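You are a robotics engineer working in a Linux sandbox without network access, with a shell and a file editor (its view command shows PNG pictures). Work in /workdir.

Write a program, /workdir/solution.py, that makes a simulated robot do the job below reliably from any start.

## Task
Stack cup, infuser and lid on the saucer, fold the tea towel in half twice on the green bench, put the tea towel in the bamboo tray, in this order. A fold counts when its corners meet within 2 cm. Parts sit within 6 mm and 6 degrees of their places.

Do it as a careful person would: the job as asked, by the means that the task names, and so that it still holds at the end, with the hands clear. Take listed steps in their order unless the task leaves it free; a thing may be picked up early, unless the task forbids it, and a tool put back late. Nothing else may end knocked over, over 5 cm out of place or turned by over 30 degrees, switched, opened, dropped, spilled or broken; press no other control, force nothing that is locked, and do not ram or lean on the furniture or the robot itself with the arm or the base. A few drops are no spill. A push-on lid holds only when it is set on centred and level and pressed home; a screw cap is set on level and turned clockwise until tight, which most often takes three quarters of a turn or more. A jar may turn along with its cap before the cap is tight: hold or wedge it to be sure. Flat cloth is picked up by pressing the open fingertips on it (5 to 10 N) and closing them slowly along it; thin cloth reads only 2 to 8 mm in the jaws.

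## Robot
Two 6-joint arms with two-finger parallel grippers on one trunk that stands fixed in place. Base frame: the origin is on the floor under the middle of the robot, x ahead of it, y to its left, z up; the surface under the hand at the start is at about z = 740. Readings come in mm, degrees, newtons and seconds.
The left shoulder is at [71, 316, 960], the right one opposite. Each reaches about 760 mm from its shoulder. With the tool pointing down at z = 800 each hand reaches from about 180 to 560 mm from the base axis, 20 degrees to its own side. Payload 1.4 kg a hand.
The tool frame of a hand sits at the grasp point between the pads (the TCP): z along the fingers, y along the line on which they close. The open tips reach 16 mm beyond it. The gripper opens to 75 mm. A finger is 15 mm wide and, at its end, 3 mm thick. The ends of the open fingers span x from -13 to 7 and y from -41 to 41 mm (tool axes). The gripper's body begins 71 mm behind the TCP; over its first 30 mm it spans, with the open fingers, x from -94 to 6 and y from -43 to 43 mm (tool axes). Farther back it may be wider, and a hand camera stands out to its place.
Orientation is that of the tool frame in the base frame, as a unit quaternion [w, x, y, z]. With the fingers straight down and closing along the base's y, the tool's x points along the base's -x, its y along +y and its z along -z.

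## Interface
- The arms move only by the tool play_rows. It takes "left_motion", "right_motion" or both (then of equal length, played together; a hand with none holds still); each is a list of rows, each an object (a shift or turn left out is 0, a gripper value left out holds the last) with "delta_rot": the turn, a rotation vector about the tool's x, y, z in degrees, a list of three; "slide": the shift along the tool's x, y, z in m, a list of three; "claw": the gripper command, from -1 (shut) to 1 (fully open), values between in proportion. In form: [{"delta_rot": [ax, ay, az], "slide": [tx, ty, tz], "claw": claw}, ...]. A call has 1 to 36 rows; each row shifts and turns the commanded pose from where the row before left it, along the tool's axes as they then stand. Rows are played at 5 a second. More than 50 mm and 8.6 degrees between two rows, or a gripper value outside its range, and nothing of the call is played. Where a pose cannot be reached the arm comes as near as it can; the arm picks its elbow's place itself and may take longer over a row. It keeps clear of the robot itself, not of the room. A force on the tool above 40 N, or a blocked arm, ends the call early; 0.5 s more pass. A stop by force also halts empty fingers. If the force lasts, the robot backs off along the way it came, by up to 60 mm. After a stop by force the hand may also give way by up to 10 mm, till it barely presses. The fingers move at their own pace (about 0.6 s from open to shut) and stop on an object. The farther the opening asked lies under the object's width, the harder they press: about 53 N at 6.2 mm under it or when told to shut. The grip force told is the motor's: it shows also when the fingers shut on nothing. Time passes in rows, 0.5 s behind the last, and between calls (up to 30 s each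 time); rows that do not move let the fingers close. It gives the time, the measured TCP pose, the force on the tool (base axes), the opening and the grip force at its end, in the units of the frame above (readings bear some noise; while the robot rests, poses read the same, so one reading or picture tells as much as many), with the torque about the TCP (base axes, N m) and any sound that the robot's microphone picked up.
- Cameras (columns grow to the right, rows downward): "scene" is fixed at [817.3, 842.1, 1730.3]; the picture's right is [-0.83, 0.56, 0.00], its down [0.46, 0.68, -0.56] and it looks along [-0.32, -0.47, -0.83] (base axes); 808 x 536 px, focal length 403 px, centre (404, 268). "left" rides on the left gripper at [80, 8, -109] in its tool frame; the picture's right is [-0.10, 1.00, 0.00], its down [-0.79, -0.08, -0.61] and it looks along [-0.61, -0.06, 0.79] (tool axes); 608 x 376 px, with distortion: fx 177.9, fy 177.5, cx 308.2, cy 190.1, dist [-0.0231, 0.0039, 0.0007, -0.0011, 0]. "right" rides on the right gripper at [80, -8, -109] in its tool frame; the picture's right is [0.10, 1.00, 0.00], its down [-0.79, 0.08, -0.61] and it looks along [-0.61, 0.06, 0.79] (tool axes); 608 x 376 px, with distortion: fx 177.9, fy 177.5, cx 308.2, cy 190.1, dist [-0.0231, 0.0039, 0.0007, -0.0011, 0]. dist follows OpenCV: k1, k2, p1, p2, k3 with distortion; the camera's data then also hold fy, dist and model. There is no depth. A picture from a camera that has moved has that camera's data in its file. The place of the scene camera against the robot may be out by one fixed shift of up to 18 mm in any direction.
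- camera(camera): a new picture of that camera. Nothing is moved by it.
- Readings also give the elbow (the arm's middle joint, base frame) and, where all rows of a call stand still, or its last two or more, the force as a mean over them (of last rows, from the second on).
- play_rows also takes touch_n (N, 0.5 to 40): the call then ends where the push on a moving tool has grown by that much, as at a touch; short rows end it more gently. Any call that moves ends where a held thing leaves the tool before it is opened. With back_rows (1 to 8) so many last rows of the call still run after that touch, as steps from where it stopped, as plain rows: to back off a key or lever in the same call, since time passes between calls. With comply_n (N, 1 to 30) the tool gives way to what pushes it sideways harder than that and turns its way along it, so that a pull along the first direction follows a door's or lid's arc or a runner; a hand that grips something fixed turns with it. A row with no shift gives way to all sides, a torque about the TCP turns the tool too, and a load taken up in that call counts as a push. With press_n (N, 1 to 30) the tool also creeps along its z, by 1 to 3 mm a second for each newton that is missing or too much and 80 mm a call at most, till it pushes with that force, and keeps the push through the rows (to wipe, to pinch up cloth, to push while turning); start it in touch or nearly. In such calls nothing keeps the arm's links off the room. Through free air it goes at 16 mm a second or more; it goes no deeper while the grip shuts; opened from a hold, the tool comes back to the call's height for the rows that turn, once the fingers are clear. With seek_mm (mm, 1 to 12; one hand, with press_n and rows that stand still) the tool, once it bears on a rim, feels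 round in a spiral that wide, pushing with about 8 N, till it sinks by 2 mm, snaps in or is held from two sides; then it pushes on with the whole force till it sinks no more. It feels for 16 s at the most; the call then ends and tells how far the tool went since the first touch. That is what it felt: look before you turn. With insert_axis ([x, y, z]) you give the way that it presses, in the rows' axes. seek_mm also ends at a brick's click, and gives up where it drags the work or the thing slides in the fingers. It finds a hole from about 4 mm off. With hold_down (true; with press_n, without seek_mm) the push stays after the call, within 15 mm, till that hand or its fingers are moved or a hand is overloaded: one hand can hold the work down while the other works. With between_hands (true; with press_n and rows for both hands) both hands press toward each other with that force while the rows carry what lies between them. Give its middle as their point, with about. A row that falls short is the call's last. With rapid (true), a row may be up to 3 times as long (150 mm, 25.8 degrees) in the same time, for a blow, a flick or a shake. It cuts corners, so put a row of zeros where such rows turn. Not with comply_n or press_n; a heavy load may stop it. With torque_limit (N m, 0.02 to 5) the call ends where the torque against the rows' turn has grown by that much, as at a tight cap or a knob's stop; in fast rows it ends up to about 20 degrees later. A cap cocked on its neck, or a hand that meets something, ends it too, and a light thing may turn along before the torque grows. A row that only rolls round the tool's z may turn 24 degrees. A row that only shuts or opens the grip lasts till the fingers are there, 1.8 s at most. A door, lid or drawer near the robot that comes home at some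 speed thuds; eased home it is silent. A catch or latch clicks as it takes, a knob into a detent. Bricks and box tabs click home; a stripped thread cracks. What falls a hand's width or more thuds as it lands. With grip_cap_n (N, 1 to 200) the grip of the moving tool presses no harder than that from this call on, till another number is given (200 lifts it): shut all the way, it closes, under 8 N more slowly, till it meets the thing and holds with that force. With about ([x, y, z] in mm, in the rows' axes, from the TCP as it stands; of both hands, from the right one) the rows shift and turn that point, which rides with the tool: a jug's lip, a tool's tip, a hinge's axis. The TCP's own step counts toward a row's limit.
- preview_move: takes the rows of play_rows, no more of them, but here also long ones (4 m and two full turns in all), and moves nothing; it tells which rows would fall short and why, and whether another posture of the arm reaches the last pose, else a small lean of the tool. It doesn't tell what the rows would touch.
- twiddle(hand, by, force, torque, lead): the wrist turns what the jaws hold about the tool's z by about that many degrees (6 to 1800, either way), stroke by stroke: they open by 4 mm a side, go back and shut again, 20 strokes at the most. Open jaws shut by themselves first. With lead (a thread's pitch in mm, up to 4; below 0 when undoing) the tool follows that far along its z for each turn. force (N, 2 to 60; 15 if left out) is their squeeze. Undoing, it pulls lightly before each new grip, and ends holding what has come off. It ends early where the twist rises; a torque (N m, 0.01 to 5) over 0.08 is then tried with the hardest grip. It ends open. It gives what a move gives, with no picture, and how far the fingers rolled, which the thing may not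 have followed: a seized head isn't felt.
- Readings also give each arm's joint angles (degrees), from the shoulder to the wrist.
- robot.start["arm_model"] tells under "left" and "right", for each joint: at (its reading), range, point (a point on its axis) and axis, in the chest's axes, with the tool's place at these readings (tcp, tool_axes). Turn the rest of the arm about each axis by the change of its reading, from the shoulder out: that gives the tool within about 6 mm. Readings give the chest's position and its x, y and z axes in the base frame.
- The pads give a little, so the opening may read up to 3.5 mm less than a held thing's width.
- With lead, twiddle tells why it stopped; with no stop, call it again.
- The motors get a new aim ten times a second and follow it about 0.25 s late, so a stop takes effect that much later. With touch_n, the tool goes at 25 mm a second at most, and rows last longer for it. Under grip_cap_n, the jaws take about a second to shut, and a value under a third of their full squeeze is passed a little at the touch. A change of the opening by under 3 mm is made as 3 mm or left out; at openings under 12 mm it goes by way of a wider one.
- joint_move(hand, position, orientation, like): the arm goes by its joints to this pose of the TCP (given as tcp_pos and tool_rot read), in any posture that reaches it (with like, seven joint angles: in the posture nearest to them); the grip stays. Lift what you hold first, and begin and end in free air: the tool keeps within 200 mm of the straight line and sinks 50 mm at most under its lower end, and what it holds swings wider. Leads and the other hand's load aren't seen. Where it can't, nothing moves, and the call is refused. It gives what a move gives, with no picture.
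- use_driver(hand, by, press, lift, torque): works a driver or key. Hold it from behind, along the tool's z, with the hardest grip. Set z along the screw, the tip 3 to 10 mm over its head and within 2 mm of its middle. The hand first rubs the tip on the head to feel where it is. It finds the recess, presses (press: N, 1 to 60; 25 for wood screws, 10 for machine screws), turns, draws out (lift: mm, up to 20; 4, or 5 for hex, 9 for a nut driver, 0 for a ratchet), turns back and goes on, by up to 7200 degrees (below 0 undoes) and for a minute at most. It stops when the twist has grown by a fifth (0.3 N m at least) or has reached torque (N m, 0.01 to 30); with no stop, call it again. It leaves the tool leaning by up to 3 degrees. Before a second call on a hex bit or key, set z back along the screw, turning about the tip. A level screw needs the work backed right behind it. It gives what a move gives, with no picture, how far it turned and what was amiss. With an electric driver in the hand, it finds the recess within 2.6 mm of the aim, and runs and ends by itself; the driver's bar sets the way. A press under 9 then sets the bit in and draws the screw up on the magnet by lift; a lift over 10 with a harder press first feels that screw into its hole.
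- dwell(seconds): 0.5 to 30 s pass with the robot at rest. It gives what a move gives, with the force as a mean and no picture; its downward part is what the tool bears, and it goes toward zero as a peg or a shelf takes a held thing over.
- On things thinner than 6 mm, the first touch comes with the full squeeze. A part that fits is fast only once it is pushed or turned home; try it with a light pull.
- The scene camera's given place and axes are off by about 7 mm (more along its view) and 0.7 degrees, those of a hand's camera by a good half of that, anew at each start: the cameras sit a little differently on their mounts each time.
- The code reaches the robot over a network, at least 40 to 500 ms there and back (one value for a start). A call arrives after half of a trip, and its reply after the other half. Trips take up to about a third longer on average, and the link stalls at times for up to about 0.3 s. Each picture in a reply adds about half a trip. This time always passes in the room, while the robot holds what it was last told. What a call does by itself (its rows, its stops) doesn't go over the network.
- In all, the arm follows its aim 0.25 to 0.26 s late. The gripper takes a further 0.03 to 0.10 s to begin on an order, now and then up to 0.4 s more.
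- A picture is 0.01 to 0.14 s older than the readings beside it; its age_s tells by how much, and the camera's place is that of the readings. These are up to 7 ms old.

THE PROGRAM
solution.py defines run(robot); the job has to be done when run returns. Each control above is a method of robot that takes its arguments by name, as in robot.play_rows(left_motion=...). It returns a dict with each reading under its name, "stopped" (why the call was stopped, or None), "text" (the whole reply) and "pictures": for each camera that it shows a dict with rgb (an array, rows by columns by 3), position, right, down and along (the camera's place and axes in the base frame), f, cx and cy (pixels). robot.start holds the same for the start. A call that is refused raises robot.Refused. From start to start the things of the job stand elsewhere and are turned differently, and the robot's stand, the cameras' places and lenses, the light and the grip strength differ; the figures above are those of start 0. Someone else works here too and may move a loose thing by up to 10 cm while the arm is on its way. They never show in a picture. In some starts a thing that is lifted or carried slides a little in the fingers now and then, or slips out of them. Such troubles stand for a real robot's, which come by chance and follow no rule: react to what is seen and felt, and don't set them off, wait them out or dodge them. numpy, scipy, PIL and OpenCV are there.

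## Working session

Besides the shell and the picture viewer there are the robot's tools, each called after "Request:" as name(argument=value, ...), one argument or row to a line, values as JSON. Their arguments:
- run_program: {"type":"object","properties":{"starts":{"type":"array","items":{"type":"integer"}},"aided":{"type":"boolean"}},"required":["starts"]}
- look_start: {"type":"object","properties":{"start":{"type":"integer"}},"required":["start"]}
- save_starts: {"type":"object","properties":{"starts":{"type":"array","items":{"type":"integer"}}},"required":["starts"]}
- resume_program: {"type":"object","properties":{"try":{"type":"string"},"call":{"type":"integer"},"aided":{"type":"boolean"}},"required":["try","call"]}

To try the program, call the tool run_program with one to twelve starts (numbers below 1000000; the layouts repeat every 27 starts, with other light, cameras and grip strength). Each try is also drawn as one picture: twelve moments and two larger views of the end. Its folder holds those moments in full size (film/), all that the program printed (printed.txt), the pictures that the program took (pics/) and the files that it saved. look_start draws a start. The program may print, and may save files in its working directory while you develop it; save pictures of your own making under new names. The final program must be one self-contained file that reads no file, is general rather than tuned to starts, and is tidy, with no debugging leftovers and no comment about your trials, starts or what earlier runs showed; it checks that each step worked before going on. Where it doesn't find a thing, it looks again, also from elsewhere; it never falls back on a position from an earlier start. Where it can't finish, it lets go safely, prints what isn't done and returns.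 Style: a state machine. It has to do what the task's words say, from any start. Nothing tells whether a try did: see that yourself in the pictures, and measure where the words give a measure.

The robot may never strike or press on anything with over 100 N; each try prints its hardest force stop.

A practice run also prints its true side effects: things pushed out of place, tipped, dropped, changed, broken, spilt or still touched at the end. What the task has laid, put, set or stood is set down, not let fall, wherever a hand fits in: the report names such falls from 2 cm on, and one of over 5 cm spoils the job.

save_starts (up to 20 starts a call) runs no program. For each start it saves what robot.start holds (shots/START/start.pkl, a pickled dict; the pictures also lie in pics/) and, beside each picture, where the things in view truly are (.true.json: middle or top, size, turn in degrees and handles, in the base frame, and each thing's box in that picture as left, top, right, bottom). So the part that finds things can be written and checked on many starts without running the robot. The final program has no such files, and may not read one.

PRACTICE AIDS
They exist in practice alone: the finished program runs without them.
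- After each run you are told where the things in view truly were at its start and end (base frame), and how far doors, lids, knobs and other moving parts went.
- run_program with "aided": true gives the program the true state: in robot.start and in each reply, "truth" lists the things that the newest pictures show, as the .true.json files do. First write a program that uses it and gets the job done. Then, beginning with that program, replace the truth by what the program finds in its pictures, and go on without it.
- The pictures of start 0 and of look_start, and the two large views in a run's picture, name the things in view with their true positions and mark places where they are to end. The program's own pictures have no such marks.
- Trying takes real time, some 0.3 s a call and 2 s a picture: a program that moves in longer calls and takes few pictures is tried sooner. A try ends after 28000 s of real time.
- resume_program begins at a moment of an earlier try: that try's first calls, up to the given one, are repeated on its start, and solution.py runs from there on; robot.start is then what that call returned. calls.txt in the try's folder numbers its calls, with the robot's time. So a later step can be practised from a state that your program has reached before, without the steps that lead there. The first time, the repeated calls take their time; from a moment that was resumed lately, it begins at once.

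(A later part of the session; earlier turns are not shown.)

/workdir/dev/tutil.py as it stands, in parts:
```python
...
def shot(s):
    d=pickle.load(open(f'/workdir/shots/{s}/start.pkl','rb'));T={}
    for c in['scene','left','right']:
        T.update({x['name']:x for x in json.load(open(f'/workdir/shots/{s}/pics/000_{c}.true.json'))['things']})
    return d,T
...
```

```bash
cd /workdir; ls -la . src dev runs; wc -l src/*.py dev/*.py
```

```text
.:
total 40
drwxr-xr-x  8 agent agent 4096 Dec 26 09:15 .
drwxr-xr-x 22 root  root  4096 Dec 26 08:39 ..
drwxr-xr-x  3 agent agent 4096 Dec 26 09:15 dev
drwxr-xr-x  2 agent agent 4096 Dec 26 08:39 pics
drwxr-xr-x  5 agent agent 4096 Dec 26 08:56 runs
drwxr-xr-x 42 agent agent 4096 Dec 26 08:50 shots
-rw-r--r--  1 agent agent 1863 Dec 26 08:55 solution.py
drwxr-xr-x  2 agent agent 4096 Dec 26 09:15 src
drwxr-xr-x  3 agent agent 4096 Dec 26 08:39 start0

dev:
total 72
drwxr-xr-x 3 agent agent  4096 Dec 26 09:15 .
drwxr-xr-x 8 agent agent  4096 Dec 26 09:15 ..
drwxr-xr-x 2 agent agent  4096 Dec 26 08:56 __pycache__
-rw-r--r-- 1 agent agent   206 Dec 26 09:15 build.py
-rw-r--r-- 1 agent agent 23911 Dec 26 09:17 core.py
-rw-r--r-- 1 agent agent  2570 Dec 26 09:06 fit2.py
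-rw-r--r-- 1 agent agent  2498 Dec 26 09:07 fit3.py
-rw-r--r-- 1 agent agent  2471 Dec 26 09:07 fitk.py
-rw-r--r-- 1 agent agent  3584 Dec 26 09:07 gt.py
-rw-r--r-- 1 agent agent   873 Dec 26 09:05 gt3.py
-rw-r--r-- 1 agent agent  4458 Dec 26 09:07 lib0.py
-rw-r--r-- 1 agent agent  1524 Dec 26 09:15 tutil.py

runs:
total 20
drwxr-xr-x 5 agent agent 4096 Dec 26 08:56 .
drwxr-xr-x 8 agent agent 4096 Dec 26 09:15 ..
drwxr-xr-x 4 agent agent 4096 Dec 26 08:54 003_start3
drwxr-xr-x 4 agent agent 4096 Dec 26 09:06 004_start2
drwxr-xr-x 4 agent agent 4096 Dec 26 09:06 004_start24

src:
total 36
drwxr-xr-x 2 agent agent  4096 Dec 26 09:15 .
drwxr-xr-x 8 agent agent  4096 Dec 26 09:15 ..
-rw-r--r-- 1 agent agent  6270 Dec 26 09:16 a_geometry.py
-rw-r--r-- 1 agent agent 17641 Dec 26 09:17 b_pictures.py
  179 src/a_geometry.py
  349 src/b_pictures.py
    4 dev/build.py
  528 dev/core.py
   36 dev/fit2.py
   32 dev/fit3.py
   37 dev/fitk.py
   56 dev/gt.py
   13 dev/gt3.py
   72 dev/lib0.py
   25 dev/tutil.py
 1331 total
```

```bash
cd /workdir; cat src/a_geometry.py
```

```text
"""Stack a tea set on its saucer, fold a tea towel twice and lay it in the tray.

All lengths are in mm and all angles in degrees. The arms' readings are off by some degrees,
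so every picture also refines a model of those errors against the edges of the bench, and all
planning is done in the corrected frame.
"""
from collections import namedtuple

import cv2
import numpy as np
from scipy.ndimage import gaussian_filter1d, map_coordinates, uniform_filter1d
from scipy.spatial.transform import Rotation

HANDS = ("left", "right")
UP = np.array([0.0, 0.0, 1.0])
BENCH_Z = 740.0
BENCH_HALF = np.array([350.0, 600.0])


# ---------------------------------------------------------------------------- geometry

def rot_x(angle):
    c, s = np.cos(np.radians(angle)), np.sin(np.radians(angle))
    return np.array([[1, 0, 0], [0, c, -s], [0, s, c]])


def rot_y(angle):
    c, s = np.cos(np.radians(angle)), np.sin(np.radians(angle))
    return np.array([[c, 0, s], [0, 1, 0], [-s, 0, c]])


def rot_z(angle):
    c, s = np.cos(np.radians(angle)), np.sin(np.radians(angle))
    return np.array([[c, -s, 0], [s, c, 0], [0, 0, 1]])


def turn(vector):
    """Rotation matrix of a rotation vector."""
    return cv2.Rodrigues(np.radians(np.asarray(vector, float)))[0]


def turn_of(matrix):
    """Rotation vector of a rotation matrix."""
    return Rotation.from_matrix(matrix).as_rotvec(degrees=True)


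def norm(vector):
    return np.linalg.norm(vector, axis=-1)


def unit(vector):
    vector = np.asarray(vector, float)
    return vector / (norm(vector)[..., None] + 1e-12)


def heading(vector):
    return np.degrees(np.arctan2(vector[1], vector[0]))


def towards(angle):
    return rot_z(angle)[:, 0]


def wrap(angle):
    return (angle + 180) % 360 - 180


def at(point, height):
    """The point that lies a given height over the bench at this place."""
    return np.array([point[0], point[1], BENCH_Z + height])


def pointing_down(yaw=0.0, tilt=0.0, lean=0.0):
    """Tool axes with the fingers down, swung forward by tilt and sideways by lean."""
    return rot_z(yaw) @ rot_y(180 - tilt) @ rot_x(lean)


class Pose(namedtuple("Pose", "p R")):
    def __matmul__(self, other):
        return Pose(self.p + self.R @ other.p, self.R @ other.R)

    def inverse(self):
        return Pose(-self.R.T @ self.p, self.R.T)

    def apply(self, points):
        return np.asarray(points, float) @ self.R.T + self.p

    def shifted(self, shift):
        return Pose(self.p + shift, self.R)

    def nudged(self, twist):
        return Pose(self.p + twist[:3], turn(twist[3:6]) @ self.R)

    def twist_to(self, other):
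        return np.r_[other.p - self.p, turn_of(other.R @ self.R.T)]


def jacobian(function, x, step=1e-3):
    value = function(x)
    columns = [(function(x + step * e) - value) / step for e in np.eye(len(x))]
    return value, np.array(columns).T


def robust_fit(residuals, start, mean, prior, scale, rounds=4):
    """Minimise Cauchy-weighted residuals under a Gaussian prior (given as information).

    Returns the optimum and the information that the residuals add there."""
    x = np.array(start, float)
    r, J = jacobian(residuals, x)
    for _ in range(rounds):
        weight = 1 / (1 + (r / scale) ** 2) / max(1.0, scale)
        information = J.T @ (J * weight[:, None])
        x = x - np.linalg.solve(information + prior, J.T @ (weight * r) + prior @ (x - mean))
        r = residuals(x)
    return x, information


# ---------------------------------------------------------------------------- the arms

SIDE = {"left": 1.0, "right": -1.0}
SHOULDER = {hand: np.array([60.0, 300.0 * side, 960.0]) for hand, side in SIDE.items()}
UPPER_ARM, FOREARM, WRIST = 264.0, np.array([-60.0, 0.0, 245.0]), 74.0
TOOL = np.array([44.0, 0.0, 166.3])
JOINT_LOW = np.array([-148.0, -88.0, 2.0, -88.0, 2.0, -118.0])
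JOINT_HIGH = np.array([173.0, 118.0, 175.0, 88.0, 178.0, 118.0])
TIP = 16.0
FULL_OPENING = 75.0
CAMERA_MOUNT = {
    hand: Pose(np.array([80.0, 7.9 * side, -109.5]),
               rot_z(-90 + 5.6 * side) @ rot_x(37.76) @ rot_z(179.9))
    for hand, side in SIDE.items()}


def forward(hand, q):
    """The tool's pose and a point and axis for each joint."""
    sign = -SIDE[hand]
    R = rot_z(sign * q[0])
    p = SHOULDER[hand]
    points, axes = [p], [sign * UP]
    for link, angle in (([20.0, 0, 0], q[1]), ([0, 0, UPPER_ARM], q[2]), (FOREARM, q[3])):
        p, R = p + R @ link, R @ rot_y(angle)
        points.append(p)
        axes.append(R[:, 1])
    p = p + WRIST * R[:, 2]
    R = R @ rot_x(sign * (q[4] - 90))
    points += [p, p]
    axes += [sign * R[:, 0], sign * R[:, 2]]
    R = R @ rot_z(sign * q[5])
    return Pose(p + R @ TOOL, R), np.array(points), np.array(axes)


def inverse(hand, pose):
    """Joint angles for a tool pose, and by how far the pose lies beyond the arm's length."""
    sign = -SIDE[hand]
    wrist = pose.p - pose.R @ TOOL - SHOULDER[hand]
    azimuth = heading(wrist)
    A = rot_z(-azimuth) @ pose.R
    swing = np.degrees(np.arcsin(np.clip(-A[1, 2], -1, 1)))
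    pitch = np.degrees(np.arctan2(A[0, 2], A[2, 2])) % 360
    roll = heading(((rot_y(pitch) @ rot_x(swing)).T @ A)[:, 0])
    out = norm(wrist[:2]) - 20 - WRIST * np.sin(np.radians(pitch))
    rise = wrist[2] - WRIST * np.cos(np.radians(pitch))
    fore, span = norm(FOREARM), np.hypot(out, rise)
    cosine = (span ** 2 - UPPER_ARM ** 2 - fore ** 2) / (2 * UPPER_ARM * fore)
    bend = np.arccos(np.clip(cosine, -1, 1))
    shoulder = np.degrees(np.arctan2(out, rise)
                          - np.arctan2(fore * np.sin(bend), UPPER_ARM + fore * np.cos(bend)))
    elbow = np.degrees(bend + np.arctan2(-FOREARM[0], FOREARM[2]))
    q = [sign * azimuth, shoulder, elbow, pitch - shoulder - elbow, 90 + sign * swing, sign * roll]
    return np.array(q), span - UPPER_ARM - fore


def gravity_torques(hand, q):
    """What the links' weight asks of the four middle joints, in N m."""
    tool, points, axes = forward(hand, q)
    centres = np.array([*((points[1:4] + points[2:5]) / 2), points[4] + 54 * tool.R[:, 2]])
    weights = 9.81e-3 * np.array([1.24, 0.85, 0.46, 1.1])
    arms = np.array([weights[j:] @ (centres[j:] - points[j + 1]) for j in range(4)])
    return arms[:, 0] * axes[1:5, 1] - arms[:, 1] * axes[1:5, 0]
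```

```bash
cd /workdir; cat src/b_pictures.py
```

```text
# ---------------------------------------------------------------------------- pictures

BEAM = np.array([[x, y, z] for x in (-100, 165) for y in (-440, 440) for z in (810, 872)], float)
FINGER_OUTER = np.array([[5.5, 4.6, 12.9], [5.5, 8.3, -9.1], [5.5, 21.7, -41.1]])
FINGER_INNER = np.array([[-12.5, 0.0, 8.9], [-36.5, 0.0, -31.1]])
FINGER_HULL = np.array([[6, 0, 16], [6, 4, 16], [-9, 0, 16], [6, 0, -64], [6, 30, -60],
                        [-58, 0, -64], [-58, 30, -64]], float)
HAND_IN_PICTURE = np.array([[225, 376], [190, 325], [180, 275], [240, 254], [380, 254],
                            [440, 275], [430, 325], [395, 376]], np.int32)


def ramp(values, low, high):
    return np.clip((values - low) / (high - low), 0, 1)


def sample(image, pixels, outside=0.0):
    """Bilinear values of a float image at an array of pixel positions."""
    flat = pixels.reshape(-1, pixels.shape[-2], 2).astype(np.float32)
    values = cv2.remap(image, flat, None, cv2.INTER_LINEAR, borderValue=(outside,) * 3)
    return values.reshape(pixels.shape[:-1] + image.shape[2:])


def greenest(chroma):
    """The greenest of the colours that fill a good part of a picture."""
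    counts, cool, dull = np.histogram2d(*chroma.T, bins=80, range=[(-0.6, 1.0)] * 2)
    counts = cv2.boxFilter(counts, -1, (5, 5), normalize=False)
    peaks = (counts == cv2.dilate(counts, np.ones((7, 7)))) & (counts > 0.04 * len(chroma))
    rows, columns = np.nonzero(peaks | (counts == counts.max()))
    best = np.argmax(cool[rows] + dull[columns])
    return np.array([cool[rows[best]], dull[columns[best]]]) + 0.01


class Picture:
    """A picture with its lens, its camera's pose and maps of the colours that matter."""

    def __init__(self, data, pose, bench_chroma=None):
        self.pose = pose
        self.focal = np.array([data["f"], data.get("fy", data["f"])])
        self.centre = np.array([data["cx"], data["cy"]]) - 0.5
        self.dist = np.array(data.get("dist", np.zeros(5)), float)
        self.rgb = np.asarray(data["rgb"], np.float32)
        self.clear = np.ones(self.rgb.shape[:2], np.float32)
        level = np.log(cv2.GaussianBlur(self.rgb, (0, 0), 0.7) + 4)
        chroma = level[..., 1:2] - level[..., ::2]
        some, light = chroma[::3, ::3].reshape(-1, 2), level[::3, ::3].mean(-1).ravel()
        self.bench_chroma = greenest(some) if bench_chroma is None else bench_chroma
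        self.bench_light = np.median(light)
        for radius in (0.09, 0.06):
            near = norm(some - self.bench_chroma) < radius
            if near.sum() > 300:
                self.bench_chroma = np.median(some[near], axis=0)
                self.bench_light = np.median(light[near])
        cool, dull = np.moveaxis(chroma - self.bench_chroma.astype(np.float32), -1, 0)
        self.light = level.mean(-1) - np.float32(self.bench_light)
        self.cool, self.dull = cool, dull
        self.green = ramp(np.hypot(cool, dull), 0.17, 0.09)
        self.teal = ramp(cool, -0.06, 0.06) * ramp(dull, -0.07, -0.14) * ramp(dull, -0.40, -0.32)
        self.grey = ramp(np.hypot(cool + 0.2, dull + 0.2), 0.19, 0.11)
        self.blue = ramp(dull, -0.29, -0.37)
        self.wood = ramp(cool, -0.15, -0.25) * ramp(dull, 0.0, 0.1)

    def project(self, points, pose=None):
        """Pixels of points; those out of the lens's field come far outside the picture."""
        pose = self.pose if pose is None else pose
        local = (np.asarray(points, float) - pose.p) @ pose.R
        depth = np.maximum(local[..., 2], 1e-3)
        x, y = local[..., 0] / depth, local[..., 1] / depth
        r2 = np.minimum(x * x + y * y, 9.0)
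        k1, k2, p1, p2, k3 = self.dist
        gain = 1 + r2 * (k1 + r2 * (k2 + r2 * k3))
        x, y = np.clip(x, -9, 9), np.clip(y, -9, 9)
        bent = np.stack([x * gain + 2 * p1 * x * y + p2 * (r2 + 2 * x * x),
                         y * gain + 2 * p2 * x * y + p1 * (r2 + 2 * y * y)], -1)
        return bent * self.focal + self.centre

    def rays(self, pixels):
        """Unit directions of pixels, in the camera's axes."""
        bent = (np.asarray(pixels, float) - self.centre) / self.focal
        flat = cv2.undistortPoints(bent[:, None], np.eye(3), self.dist)[:, 0]
        return unit(np.c_[flat, np.ones(len(flat))])

    def bench_border(self):
        """Rays of the pixels at which the outline of all that is green ends in plain view."""
        green = (cv2.GaussianBlur(self.green * self.clear, (0, 0), 1.0) > 0.5).astype(np.uint8)
        count, labels, stats, _ = cv2.connectedComponentsWithStats(green)
        large = stats[:, cv2.CC_STAT_AREA] > 0.04 * green.sum()
        large[0] = False
        contours = cv2.findContours(large[labels].astype(np.uint8), cv2.RETR_EXTERNAL,
                                    cv2.CHAIN_APPROX_NONE)[0]
        if not contours:
            return np.zeros((0, 3))
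        pixels = np.vstack(contours)[::3, 0]
        rays = self.rays(pixels)
        flat = (rays[:, :2] / rays[:, 2:] * self.focal).astype(np.float32)
        hull = cv2.convexHull(flat)
        outermost = np.array([cv2.pointPolygonTest(hull, p, True) < 3 for p in flat.tolist()])
        inner = cv2.erode(self.clear, np.ones((7, 7)), borderValue=0)
        return rays[outermost & (inner[pixels[:, 1], pixels[:, 0]] > 0)]

    def sees(self, points):
        return sample(self.clear, self.project(points))

    def hide(self, points, margin=0, pose=None):
        """Leave out what lies behind the convex hull of these points."""
        hull = cv2.convexHull(np.round(self.project(points, pose)).astype(np.int32))
        cv2.fillConvexPoly(self.clear, hull, 0.0)
        if margin:
            cv2.polylines(self.clear, [hull], True, 0.0, 2 * margin)

    def hide_beam(self):
        steps = np.linspace(0, 1, 12)[:, None, None]
        points = (BEAM[:, None, None] * steps + BEAM * (1 - steps)).reshape(-1, 3)
        local = self.pose.inverse().apply(points)
        ahead = points[local[:, 2] > 0.35 * norm(local)]
        if len(ahead) > 2:
            self.hide(ahead, 5)

    def hide_hand(self, mount, opening):
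        cv2.fillPoly(self.clear, [HAND_IN_PICTURE], 0.0)
        for side in (1, -1):
            self.hide((FINGER_HULL + [0, opening / 2, 0]) * [1, side, 1], 2, mount)

    def edges(self, points, beside, inside, outside, reach, pose=None, outermost=False,
              width=2.5, masked=True):
        """Look across a predicted outline for steps from one kind of pixel to another.

        beside holds two points for each outline point: one along the outline, one outside it.
        Returns which points found their step, the steps' pixels and the outline's normals."""
        pixels = self.project(points, pose)
        along = unit(self.project(beside[0], pose) - pixels)
        normal = along[:, ::-1] * [1, -1]
        normal *= np.sign(((self.project(beside[1], pose) - pixels) * normal).sum(1))[:, None]
        gap = int(2 * width) + 1
        offsets = np.arange(-2 * int(reach) - gap - 4, 2 * int(reach) + gap + 5) / 2
        lines = pixels[:, None] + offsets[None, :, None] * normal[:, None]
        band = lambda image: sum(sample(image, lines + k * along[:, None]) for k in (-1, 0, 1)) / 3
        clear = band(self.clear if masked else np.ones_like(self.clear)) > 0.99
        clear = uniform_filter1d(clear.astype(float), 2 * gap + 1, axis=1) > 0.99
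        before = np.roll(uniform_filter1d(band(inside), gap - 2, axis=1), gap // 2 + 1, axis=1)
        after = np.roll(uniform_filter1d(band(outside), gap - 2, axis=1), -gap // 2, axis=1)
        slope = norm(gaussian_filter1d(band(self.rgb), 1.4, axis=1, order=1))
        peak = (slope >= np.roll(slope, 1, axis=1)) & (slope > np.roll(slope, -1, axis=1))
        valid = peak & clear & (before > 0.5) & (after > 0.5) & (slope > 1.0)
        valid &= abs(offsets) <= reach
        score = valid * before * after * np.sqrt(slope)
        score *= np.exp(offsets / 6 if outermost else -0.5 * (offsets / reach) ** 2)
        rows = np.flatnonzero(valid.any(1))
        best = score[rows].argmax(1)
        a, b, c = (slope[rows, best + k] for k in (-1, 0, 1))
        found = offsets[best] + 0.25 * (a - c) / (a - 2 * b + c - 1e-9)
        return rows, pixels[rows] + found[:, None] * normal[rows], normal[rows]


def outline(corners, spacing, margin=0.0):
    """Points along a level polygon, with a point along and a point outside for each."""
    points, along, out = [], [], []
    for a, b in zip(corners, np.roll(corners, -1, axis=0)):
        steps = np.arange(margin + spacing / 2, norm(b - a) - margin, spacing)
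        way = unit(b - a)
        across = np.cross(way, UP)
        across *= np.sign(across @ (a - np.mean(corners, axis=0)))
        points.append(a + steps[:, None] * way)
        along.append(points[-1] + way)
        out.append(points[-1] + across)
    return np.vstack(points), np.array([np.vstack(along), np.vstack(out)])


def rectangle(half, height=0.0):
    return np.array([[sx * half[0], sy * half[1], height]
                     for sx, sy in ((-1, -1), (1, -1), (1, 1), (-1, 1))], float)


def level_pose(x, y, yaw):
    return Pose(np.array([x, y, BENCH_Z]), rot_z(yaw))


class Plan:
    """A regular grid over the bench, on which pictures are laid as if seen from above."""

    def __init__(self, middle, half, cell):
        self.cell = cell
        self.xs = middle[0] + np.arange(-half[0], half[0] + cell, cell)
        self.ys = middle[1] + np.arange(-half[1], half[1] + cell, cell)
        self.xy = np.stack(np.meshgrid(self.xs, self.ys, indexing="ij"), -1)

    def pixels(self, picture, height):
        level = np.full(self.xy.shape[:2] + (1,), BENCH_Z + height)
        return picture.project(np.concatenate([self.xy, level], -1))

    def place(self, row, column):
        return np.stack([self.xs[0] + self.cell * row, self.ys[0] + self.cell * column], -1)

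    def best(self, score):
        index = np.unravel_index(np.argmax(score), score.shape)
        return self.xy[index].copy(), float(score[index])

    def ring_mean(self, values, inner, outer):
        steps = np.arange(-int(outer / self.cell), int(outer / self.cell) + 1) * self.cell
        radius = np.hypot(*np.meshgrid(steps, steps))
        kernel = ((radius >= inner) & (radius <= outer)).astype(np.float32)
        return cv2.filter2D(values, -1, kernel / kernel.sum(), borderType=cv2.BORDER_CONSTANT)

    def box_sum(self, values, half):
        size = tuple(2 * int(round(h / self.cell)) + 1 for h in half[::-1])
        return cv2.boxFilter(values, -1, size, normalize=False, borderType=cv2.BORDER_CONSTANT)


# ---------------------------------------------------------------------------- calibration

class Calibration:
    """A Kalman filter over the errors of both arms, of the cameras, and the bench's place.

    For each arm: joint offsets (6), joint give per N m (4), base shift (3), base tilt (2),
    camera shift (3) and camera turn (3). Then the scene camera's twist and the bench."""

    PART = {"left": np.arange(21), "right": np.arange(21, 42), "scene": np.arange(42, 48)}
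    BENCH = np.arange(48, 51)
    ARM_MEAN = np.r_[np.zeros(6), 0.05, 0.02, 0.35, 0.55, np.zeros(4), -0.6, np.zeros(6)]
    ARM_SPREAD = np.r_[0.7, 0.8, 0.8, 3, 2, 2, 0.03, 0.08, 0.15, 0.3, 12, 8, 5, 0.15, 0.2,
                       2.5, 2.5, 2.5, 0.3, 0.3, 0.3]
    ARM_DRIFT = np.r_[[0.02] * 6, np.zeros(4), [0.15] * 3, np.zeros(8)]
    POSE_NOISE = np.r_[[0.6] * 3, [0.07] * 3, [0.5, 0.5, 0.01]]

    def __init__(self, bench):
        self.x = np.r_[self.ARM_MEAN, self.ARM_MEAN, np.zeros(6), bench, 0.0]
        spread = np.r_[self.ARM_SPREAD, self.ARM_SPREAD, [11] * 3, [0.5] * 3, 30, 30, 1.0]
        self.P = np.diag(spread ** 2)
        for shared, sigma in (([13, 34], 0.3), ([14, 35], 0.6)):
            self.P[np.ix_(shared, shared)] += sigma ** 2

    @property
    def bench(self):
        return level_pose(*self.x[self.BENCH])

    def error(self, hand, q, part=None, torques=None):
        """The rigid motion that takes the tool from where it is read to where it is."""
        part = self.x[self.PART[hand]] if part is None else part
        torques = gravity_torques(hand, q) if torques is None else torques
        bent = q + part[:6] + np.r_[0, part[6:10] * torques, 0]
        tilt = turn([part[13], part[14], 0])
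        base = Pose(SHOULDER[hand] - tilt @ SHOULDER[hand] + part[10:13], tilt)
        return base @ forward(hand, bent)[0] @ forward(hand, q)[0].inverse()

    def true_pose(self, hand, read):
        return self.error(hand, inverse(hand, read)[0]) @ read

    def read_pose(self, hand, true):
        read = true
        for _ in range(3):
            read = self.error(hand, inverse(hand, read)[0]).inverse() @ true
        return read

    def mount(self, hand, part=None):
        part = self.x[self.PART[hand]] if part is None else part
        return CAMERA_MOUNT[hand].nudged(part[15:21])

    def camera(self, name, read):
        """The camera's true pose as a function of its share of the state."""
        if name == "scene":
            return read.nudged
        q = inverse(name, read)[0]
        torques = gravity_torques(name, q)
        return lambda part: self.error(name, q, part, torques) @ read @ self.mount(name, part)

    def absorb(self, index, H, spread, local, information):
        """Take in the optimum of a fit over local quantities H x with the given prior spread."""
        gain = self.P[:, index] @ H.T @ np.linalg.inv(spread)
        after = np.linalg.inv(np.linalg.inv(spread) + information)
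        self.x = self.x + gain @ local
        self.P = self.P - gain @ (spread - after) @ gain.T

    def fit_bench(self, name, read, picture):
        """Refine the state so that the bench's edges lie where the picture shows them."""
        share, camera = self.PART[name], self.camera(name, read)
        if name != "scene":
            self.P[share, share] += self.ARM_DRIFT ** 2
        pose, bench = camera(self.x[share]), self.x[self.BENCH]
        index = np.r_[share, self.BENCH]
        H = np.zeros((9, len(index)))
        H[:6, :-3] = jacobian(lambda part: pose.twist_to(camera(part)), self.x[share])[1]
        H[6:, -3:] = np.eye(3)
        spread = H @ self.P[np.ix_(index, index)] @ H.T + np.diag(self.POSE_NOISE ** 2)
        rim, beside = outline(rectangle(BENCH_HALF), 12.0, 10.0)
        local = np.zeros(9)
        if np.sqrt(np.trace(spread[3:6, 3:6])) > 0.5:
            rays = picture.bench_border()

            def beyond(y):
                view = pose.nudged(y)
                corners = view.inverse().apply(
                    level_pose(*(bench + y[6:])).apply(rectangle(BENCH_HALF)))
                planes = unit(np.cross(corners, np.roll(corners, -1, axis=0)))
                return (rays @ planes.T).max(1) * picture.focal[0]

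            for scale in (20, 10, 5, 2, 1):
                local = robust_fit(beyond, local, 0, np.linalg.inv(spread), scale)[0]
        for reach, scale in ((8, 1.2), (3, 0.6)):
            frame = level_pose(*(bench + local[6:]))
            rows, pixels, normal = picture.edges(
                frame.apply(rim), frame.apply(beside), picture.green, 1 - picture.green, reach,
                pose.nudged(local), outermost=reach > 4)
            if len(rows) < 20:
                picture.pose = pose
                return

            def residuals(y):
                points = level_pose(*(bench + y[6:])).apply(rim[rows])
                return ((picture.project(points, pose.nudged(y)) - pixels) * normal).sum(1)

            local, information = robust_fit(residuals, local, 0, np.linalg.inv(spread), scale, 6)
        if np.mean(abs(residuals(local)) < 1.2) > 0.6:
            self.absorb(index, H, spread, local, information)
        picture.pose = camera(self.x[share])

    def fit_fingers(self, hand, picture, opening):
        """Refine the camera's mount so that the empty fingers lie where the picture shows them."""
        points, beside = [], []
        for line, out in ((FINGER_OUTER, [0, 1, 0]), (FINGER_INNER, [-1, 0, 0])):
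            for a, b in zip(line, line[1:]):
                steps = a + np.linspace(0.1, 0.9, 9)[:, None] * (b - a) + [0, opening / 2, 0]
                for mirror in ([1, 1, 1], [1, -1, 1]):
                    points.append(steps * mirror)
                    beside.append([(steps + unit(b - a)) * mirror, (steps + out) * mirror])
        points, beside = np.vstack(points), np.concatenate(beside, axis=1)
        index = self.PART[hand][15:21]
        spread = self.P[np.ix_(index, index)] + np.diag([0.4] * 3 + [0.02] * 3) ** 2
        mount, local = self.mount(hand), np.zeros(6)
        dark = ramp(picture.light, 0.0, -0.25) * (1 - picture.green) * (1 - picture.blue)
        for reach, scale in ((8, 2), (4, 1), (2, 0.5)):
            rows, pixels, normal = picture.edges(points, beside, dark, 1 - dark, reach,
                                                 mount.nudged(local), masked=False)
            if len(rows) < 25:
                return

            def residuals(y):
                return ((picture.project(points[rows], mount.nudged(y)) - pixels) * normal).sum(1)

            local, information = robust_fit(residuals, local, 0, np.linalg.inv(spread), scale)
        self.absorb(index, np.eye(6), spread, local, information / 3)


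def find_bench(picture):
    """The middle of the bench, roughly, from a picture that shows most of it."""
    plan = Plan((500, 0), (900, 1300), 8.0)
    pixels = plan.pixels(picture, 0)
    green = sample(picture.green, pixels)
    return plan.best(plan.box_sum(green - 0.25 * sample(picture.clear, pixels), BENCH_HALF))[0]
```

```bash
cd /workdir; cat dev/lib0.py dev/tutil.py dev/build.py; cat solution.py
```

```text
import numpy as np, pickle, time, cv2
from scipy.spatial.transform import Rotation as Rot
BASE={'left':np.array([60.,300,960]),'right':np.array([60.,-300,960])}
SG={'left':-1,'right':1}
LO=np.array([-148,-88,2,-88,2,-118.]);HI=np.array([173,118,175,88,178,118.])
def rx(a): a=np.radians(a);c,s=np.cos(a),np.sin(a);return np.array([[1,0,0],[0,c,-s],[0,s,c]])
def ry(a): a=np.radians(a);c,s=np.cos(a),np.sin(a);return np.array([[c,0,s],[0,1,0],[-s,0,c]])
def rz(a): a=np.radians(a);c,s=np.cos(a),np.sin(a);return np.array([[c,-s,0],[s,c,0],[0,0,1]])
def chain(h,q):
    sg=SG[h];R=rz(sg*q[0]);p=BASE[h].copy();J=[(p.copy(),np.array([0,0,sg*1.]),R)]
    p=p+R@[20,0,0];R=R@ry(q[1]);J.append((p,R[:,1],R))
    p=p+R@[0,0,264];R=R@ry(q[2]);J.append((p,R[:,1],R))
    p=p+R@[-60,0,245];R=R@ry(q[3]);J.append((p,R[:,1],R))
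    p=p+R@[0,0,74];J.append((p,sg*R[:,0],R@rx(sg*(q[4]-90))));R=J[-1][2]
    R=R@rz(sg*q[5]);J.append((p,sg*R[:,2],R))
    return p+R@[44,0,166.3],R,J
def fk(h,q): return chain(h,q)[:2]
def ik(h,p,R):
    sg=SG[h];W=p-R@[44,0,166.3]-BASE[h];az=np.degrees(np.arctan2(W[1],W[0]));A=rz(-az)@R
    z=A[:,2];b=np.degrees(np.arcsin(np.clip(-z[1],-1,1)));ps=np.degrees(np.arctan2(z[0],z[2]))%360
    B=(ry(ps)@rx(b)).T@A;c=np.degrees(np.arctan2(B[1,0],B[0,0]))
    u=np.hypot(W[0],W[1])-20-74*np.sin(np.radians(ps));v=W[2]-74*np.cos(np.radians(ps))
    L=np.hypot(60,245);d=np.hypot(u,v);ce=(d*d-264**2-L*L)/(2*264*L)
    if abs(ce)>1: return None
    e=np.arccos(ce);q2=np.degrees(np.arctan2(u,v)-np.arctan2(L*np.sin(e),264+L*np.cos(e)));q3=np.degrees(e+np.arctan2(60,245))
    return np.array([sg*az,q2,q3,ps-q2-q3,90+sg*b,sg*c])
def ok(h,p,R,m=2):
    q=ik(h,np.array(p,float),R);return q is not None and (q>LO+m).all() and (q<HI-m).all()
def down(yaw=0,tilt=0,roll=0): return rz(yaw)@ry(180-tilt)@rx(roll)
def q6(r,h): q=r[h+'_joint angles'];return np.array(q[:2]+q[3:])
def pose(r,h): return np.array(r[h+'_tcp_pos']),Rot.from_quat(r[h+'_tool_rot'],scalar_first=True).as_matrix()
def project(cam,P):
    P=np.atleast_2d(P)-cam['position'];z=P@cam['along'];x=P@cam['right']/z;y=P@cam['down']/z
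    if 'dist' in cam:
        k1,k2,p1,p2,k3=cam['dist'];r2=x*x+y*y;g=1+r2*(k1+r2*(k2+r2*k3))
        x,y=x*g+2*p1*x*y+p2*(r2+2*x*x),y*g+p1*(r2+2*y*y)+2*p2*x*y
    return np.c_[cam['f']*x+cam['cx']-.5,cam.get('fy',cam['f'])*y+cam['cy']-.5]
class Bot:
    def __init__(s,robot):
        s.r=robot;s.last=robot.start;s.log=[];s.pics=[];s.t0=time.time();s.cmd={h:pose(s.last,h) for h in BASE}
    def call(s,name,**k):
        r=getattr(s.r,name)(**k)
        if 't' in r: s.last=r
        s.log.append((name,k,{a:b for a,b in r.items() if a!='pictures'}));return r
    def pose(s,h): return pose(s.last,h)
    def pic(s,c,tag=''):
        r=s.call('camera',camera=c);p=dict(r['pictures'][c]);p.update(cam=c,tag=tag,truth=r.get('truth'),state={a:b for a,b in s.last.items() if a not in('pictures','truth')});s.pics.append(p);return p
    def rows(s,h,pts,n):
        p0,R0=s.pose(h);out=[]
        for p,R in pts:
            out.append({'slide':(R0.T@(p-p0)/1000).tolist(),'delta_rot':Rot.from_matrix(R0.T@R).as_rotvec(degrees=True).tolist()});p0,R0=p,R
        return out
    def go(s,goals,step=30,turn=6,claw=None,n=None,**k):
        dl={}
        for h,(p,R) in goals.items():
            p0,R0=s.pose(h);p=np.array(p,float);w=Rot.from_matrix(R0.T@R).as_rotvec();dl[h]=(p0,R0,p-p0,w)
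        n=n or int(np.ceil(max(max(np.linalg.norm(d[2])/step,np.degrees(np.linalg.norm(d[3]))/turn,1) for d in dl.values())))
        rows={h:s.rows(h,[(p0+d*i/n,R0@Rot.from_rotvec(w*i/n).as_matrix()) for i in range(1,n+1)],n) for h,(p0,R0,d,w) in dl.items()}
        if claw is not None:
            for h in rows:
                for x in rows[h]: x['claw']=claw
        for i in range(0,n,36):
            r=s.call('play_rows',**{h+'_motion':v[i:i+36] for h,v in rows.items()},**k)
            if r['stopped']: print('STOP',r['stopped']);break
        return r
    def to(s,h,p,R,**k): return s.go({h:(p,R)},**k)
    def show(s,tag,h):
        r=s.last;p,R=s.pose(h);print(f"{tag} t={r['t']} real={time.time()-s.t0:.0f} {h} p={p} zax={R[:,2].round(3)} F={r[h+'_wrist_force']} w={r[h+'_width']} g={r[h+'_grasp_force']} {r['stopped']}")
    def save(s): pickle.dump({'log':s.log,'pics':s.pics,'start':s.r.start},open('data.pkl','wb'))
def truth(r):
    t=r['truth'];t=t['things'] if isinstance(t,dict) and 'things' in t else t
    return {x['name']:x for x in t}
import sys,pickle,json,time;sys.path.insert(0,'/workdir/dev')
from core import *
np.set_printoptions(precision=2,suppress=True,linewidth=200)
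def campose(p):
    u,_,v=np.linalg.svd(np.c_[p['right'],p['down'],p['along']]);return Pose(np.array(p['position']),u@v)
def readpose(st,h,p=None):
    R=Rotation.from_quat(st[h+'_tool_rot'],scalar_first=True).as_matrix()
    return Pose(np.array(st[h+'_tcp_pos']),R)
def shot(s):
    d=pickle.load(open(f'/workdir/shots/{s}/start.pkl','rb'));T={}
    for c in['scene','left','right']:
        T.update({x['name']:x for x in json.load(open(f'/workdir/shots/{s}/pics/000_{c}.true.json'))['things']})
    return d,T
def tr(r):
    t=r['truth'] if isinstance(r,dict) and 'truth' in r else r;t=t['things'] if isinstance(t,dict) and 'things' in t else t
    return {x['name']:x for x in t}
def grid(ims,cols,name='/tmp/a.png',k=1):
    ims=[np.clip(i,0,255).astype(np.uint8) for i in ims];h=max(i.shape[0] for i in ims);w=max(i.shape[1] for i in ims)
    ims=[np.pad(i if i.ndim==3 else np.dstack([i]*3),((0,h-i.shape[0]),(0,w-i.shape[1]),(0,0))) for i in ims]
    while len(ims)%cols: ims.append(ims[0]*0)
    m=np.vstack([np.hstack(ims[i:i+cols]) for i in range(0,len(ims),cols)])
    if k!=1: m=cv2.resize(m,None,fx=k,fy=k,interpolation=cv2.INTER_AREA if k<1 else cv2.INTER_CUBIC)
    cv2.imwrite(name,m[...,::-1])
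def dots(im,uv,col=(255,0,0),r=1):
    for u in np.reshape(uv,(-1,2)): cv2.circle(im,(int(round(np.clip(u[0],-999,9999))),int(round(np.clip(u[1],-999,9999)))),r,col,-1)
import glob,sys
src=''.join(open(f).read() for f in sorted(glob.glob('/workdir/src/[a-z]_*.py')))
open('/workdir/dev/core.py','w').write(src)
if len(sys.argv)>1: open('/workdir/solution.py','w').write(src)
import sys;sys.path.insert(0,'/workdir/dev')
from lib0 import *
def run(robot):
    b=Bot(robot);T=truth(robot.start);rng=np.random.default_rng(int(abs(robot.start['left_tcp_pos'][0])*10))
    try:
        c=np.array(T['tea towel']['centre'])
        park={'left':([230,520,960],down(52,10)),'right':([230,-520,960],down(-52,10))}
        b.go(park);b.show('park','left');b.pic('scene','parked')
        for h in ['left','right']:
            n=0
            while n<22:
                az=np.degrees(np.arctan2(c[1]-BASE[h][1],c[0]-60))
                tilt=rng.uniform(-15,35);yaw=az+rng.uniform(-60,60) if n%2 else rng.uniform(-20,20)
                p=np.array([rng.uniform(280,600),c[1]+rng.uniform(-200,200),rng.uniform(850,960)])
                R=down(yaw,tilt,rng.uniform(-8,8))
                if not ok(h,p,R,5): continue
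                b.to(h,p,R,step=45,turn=8);b.call('play_rows',**{h+'_motion':[{}]});b.show(f'cal {p.round()}',h);b.pic(h,'cal');n+=1
                if n%8==0: b.pic('scene','cal')
            b.go(park,step=45,turn=8)
        h='left'
        for name in ['infuser cup','saucer','cup lid','steel infuser']:
            o=np.array(T[name]['centre']);az=np.degrees(np.arctan2(o[1]-300,o[0]-60))
            for z,want,back in [(920,0,0),(850,0,0),(840,30,60),(830,45,60)]:
                for tilt in range(want,66,3):
                    p=np.array([o[0],o[1],z])-rz(az)@[back,0,0]
                    if ok(h,p,down(az,tilt),3):
                        cam=p+down(az,tilt)@[80,8,-109]
                        if cam[2]<850 or (cam[0]<190 and cam[2]<960): break
                        b.to(h,p,down(az,tilt));b.call('play_rows',left_motion=[{}]);b.show(f'{name} {p.round()} {tilt}',h);b.pic(h,name);break
            p,R=b.pose(h);b.to(h,[p[0],p[1],910],R)
        b.pic('scene','end');b.pic('right','end')
    finally: b.save()
```

View /workdir/start0/pics/000_scene.png

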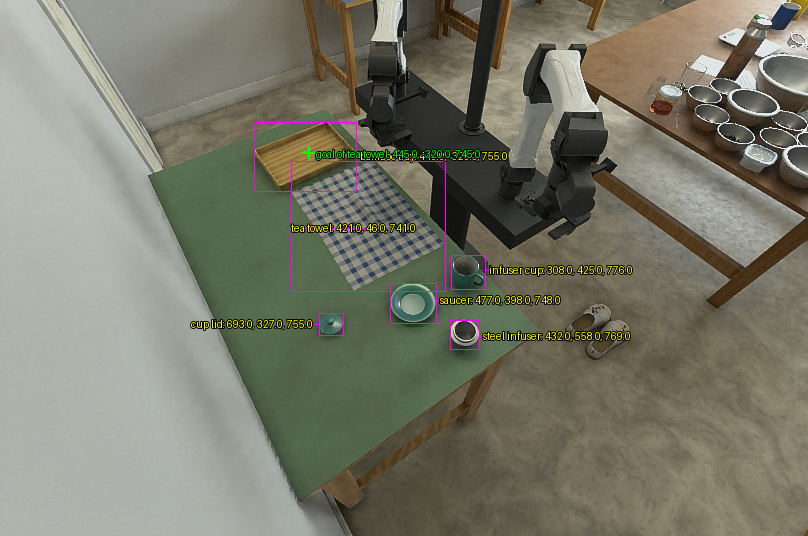

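```bash
cd /workdir; cat > /tmp/t.py <<'E'
import sys;sys.path.insert(0,'/workdir/dev')
from tutil import *
for s in range(27):
    d,T=shot(s)
    def c(n): return np.round(T[n]['centre'][:2]).astype(int) if n in T else None
    tw=T.get('tea towel')
    print(s,'bench',np.round(T['green bench']['top'][:2]) if 'top' in T['green bench'] else T['green bench'],'towel',c('tea towel'),tw.get('yaw_deg',tw.get('turn')),'sau',c('saucer'),'cup',c('infuser cup'),'inf',c('steel infuser'),'lid',c('cup lid'))
print(json.dumps(T,indent=0)[:3000])
E
python3 /tmp/t.py
```

```text
0 bench [595.  50.] towel [421  46] None sau [477 398] cup [308 425] inf [432 558] lid [693 327]
1 bench [495. -50.] towel [337 -52] None sau [372 409] cup [217 299] inf [336 251] lid [661 382]
2 bench [545.  50.] towel [424  60] None sau [454 390] cup [258 361] inf [590 336] lid [391 543]
3 bench [545.   0.] towel [471  16] None sau [475 334] cup [268 405] inf [715 350] lid [452 471]
4 bench [ 545. -200.] towel [ 385 -203] None sau [438 134] cup [281 247] inf [660  63] lid [560 215]
5 bench [595.  50.] towel [427  63] None sau [473 415] cup [319 376] inf [652 495] lid [688 261]
6 bench [545. -50.] towel [429 -55] None sau [333 410] cup [327 246] inf [656 260] lid [629 418]
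7 bench [545.  50.] towel [452  55] None sau [441 368] cup [276 360] inf [682 299] lid [537 513]
8 bench [545. -50.] towel [397 -30] None sau [486 256] cup [264 371] inf [743 234] lid [476 386]
9 bench [495.   0.] towel [351  26] None sau [403 325] cup [216 439] inf [615 293] lid [432 503]
10 bench [595.   0.] towel [443  15] None sau [479 338] cup [338 399] inf [713 211] lid [514 471]
11 bench [495. -50.] towel [336 -20] None sau [363 295] cup [215 260] inf [627 168] lid [457 450]
12 bench [ 545. -100.] towel [ 390 -107] None sau [291 284] cup [503 393] inf [667  73] lid [657 306]
13 bench [595. -50.] towel [490 -48] None sau [355 435] cup [320 268] inf [667 305] lid [548 328]
14 bench [595.   0.] towel [417  13] None sau [454 385] cup [322 310] inf [652 352] lid [570 512]
15 bench [495. -50.] towel [341 -21] None sau [374 298] cup [215 325] inf [579 139] lid [489 474]
16 bench [595.   0.] towel [507  -9] None sau [516 313] cup [318 414] inf [720 327] lid [512 450]
17 bench [545.   0.] towel [378  -3] None sau [460 343] cup [242 377] inf [599 383] lid [731 358]
18 bench [ 545. -100.] towel [ 397 -108] None sau [483 215] cup [241 248] inf [700 361] lid [716 233]
19 bench [545. -50.] towel [376 -59] None sau [400 442] cup [330 254] inf [613 257] lid [542 420]
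20 bench [495. -50.] towel [378 -42] None sau [359 265] cup [213 267] inf [640 184] lid [363 417]
21 bench [ 595. -100.] towel [460 -95] None sau [493 241] cup [328 221] inf [675 129] lid [557 397]
22 bench [545.   0.] towel [459  31] None sau [382 490] cup [291 305] inf [534 354] lid [660 500]
23 bench [ 645. -150.] towel [ 510 -145] None sau [557 174] cup [374 231] inf [737  51] lid [531 325]
24 bench [ 595. -100.] towel [445 -90] None sau [469 238] cup [326 282] inf [615 227] lid [602 385]
25 bench [545. -50.] towel [387 -21] None sau [457 272] cup [269 379] inf [635 170] lid [646 341]
26 bench [ 495. -100.] towel [ 336 -110] None sau [366 341] cup [212 256] inf [593 196] lid [615 346]
{
"saucer": {
"name": "saucer",
"centre": [
366.0,
341.0,
748.0
],
"size": [
124.0,
124.0,
17.0
],
"yaw": 89.0,
"tilt": 0,
"foot_top_z": [
740.0,
757.0
],
"box": [
591,
131,
615,
168
]
},
"infuser cup": {
"name": "infuser cup",
"centre": [
212.0,
256.0,
776.0
],
"size": [
101.0,
71.0,
72.0
],
"yaw": -48.0,
"tilt": 0,
"foot_top_z": [
740.0,
812.0
]
},
"steel infuser": {
"name": "steel infuser",
"centre": [
593.0,
196.0,
769.0
],
"size": [
72.0,
72.0,
58.0
],
"yaw": -65.0,
"tilt": 0,
"foot_top_z": [
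740.0,
798.0
],
"box": [
471,
206,
513,
236
]
},
"cup lid": {
"name": "cup lid",
"centre": [
615.0,
346.0,
755.0
],
"size": [
62.0,
62.0,
31.0
],
"yaw": 19.0,
"tilt": 0,
"foot_top_z": [
740.0,
771.0
],
"box": [
512,
216,
539,
232
]
},
"tea towel": {
"name": "tea towel",
"centre": [
336.0,
-110.0,
741.0
],
"corners": [
[
178.0,
-334.0,
741.0
],
[
488.0,
-341.0,
741.0
],
[
497.0,
116.0,
741.0
],
[
183.0,
120.0,
743.0
]
],
"top_z": 752.0,
"own_corners": [
[
178.0,
-334.0,
741.0
],
[
488.0,
-341.0,
741.0
],
[
497.0,
116.0,
741.0
],
[
183.0,
120.0,
743.0
]
],
"lies_open": 0.99,
"box": [
282,
-3,
617,
181
]
},
"green bench": {
"name": "green bench",
"top": [
495.0,
-100.0,
740.0
],
"size": [
1180.0,
680.0
],
"yaw": -90.0
},
"linen tray": {
"name": "linen tray",
"top": [
345.0,
-470.0,
745.0
],
"size": [
213.0,
288.0
],
"yaw": -90.0
},
"bamboo tray": {
"name": "bamboo tray",
"centre": [
345.0,
-470.0,
755.0
],
"size": [
225.0,
300.0,
30.0
],
"yaw": -90.0,
"tilt": 0,
"foot_top_z": [
740.0,
770.0
],
"box": [
81,
-3,
275,
165
]
}
}
```

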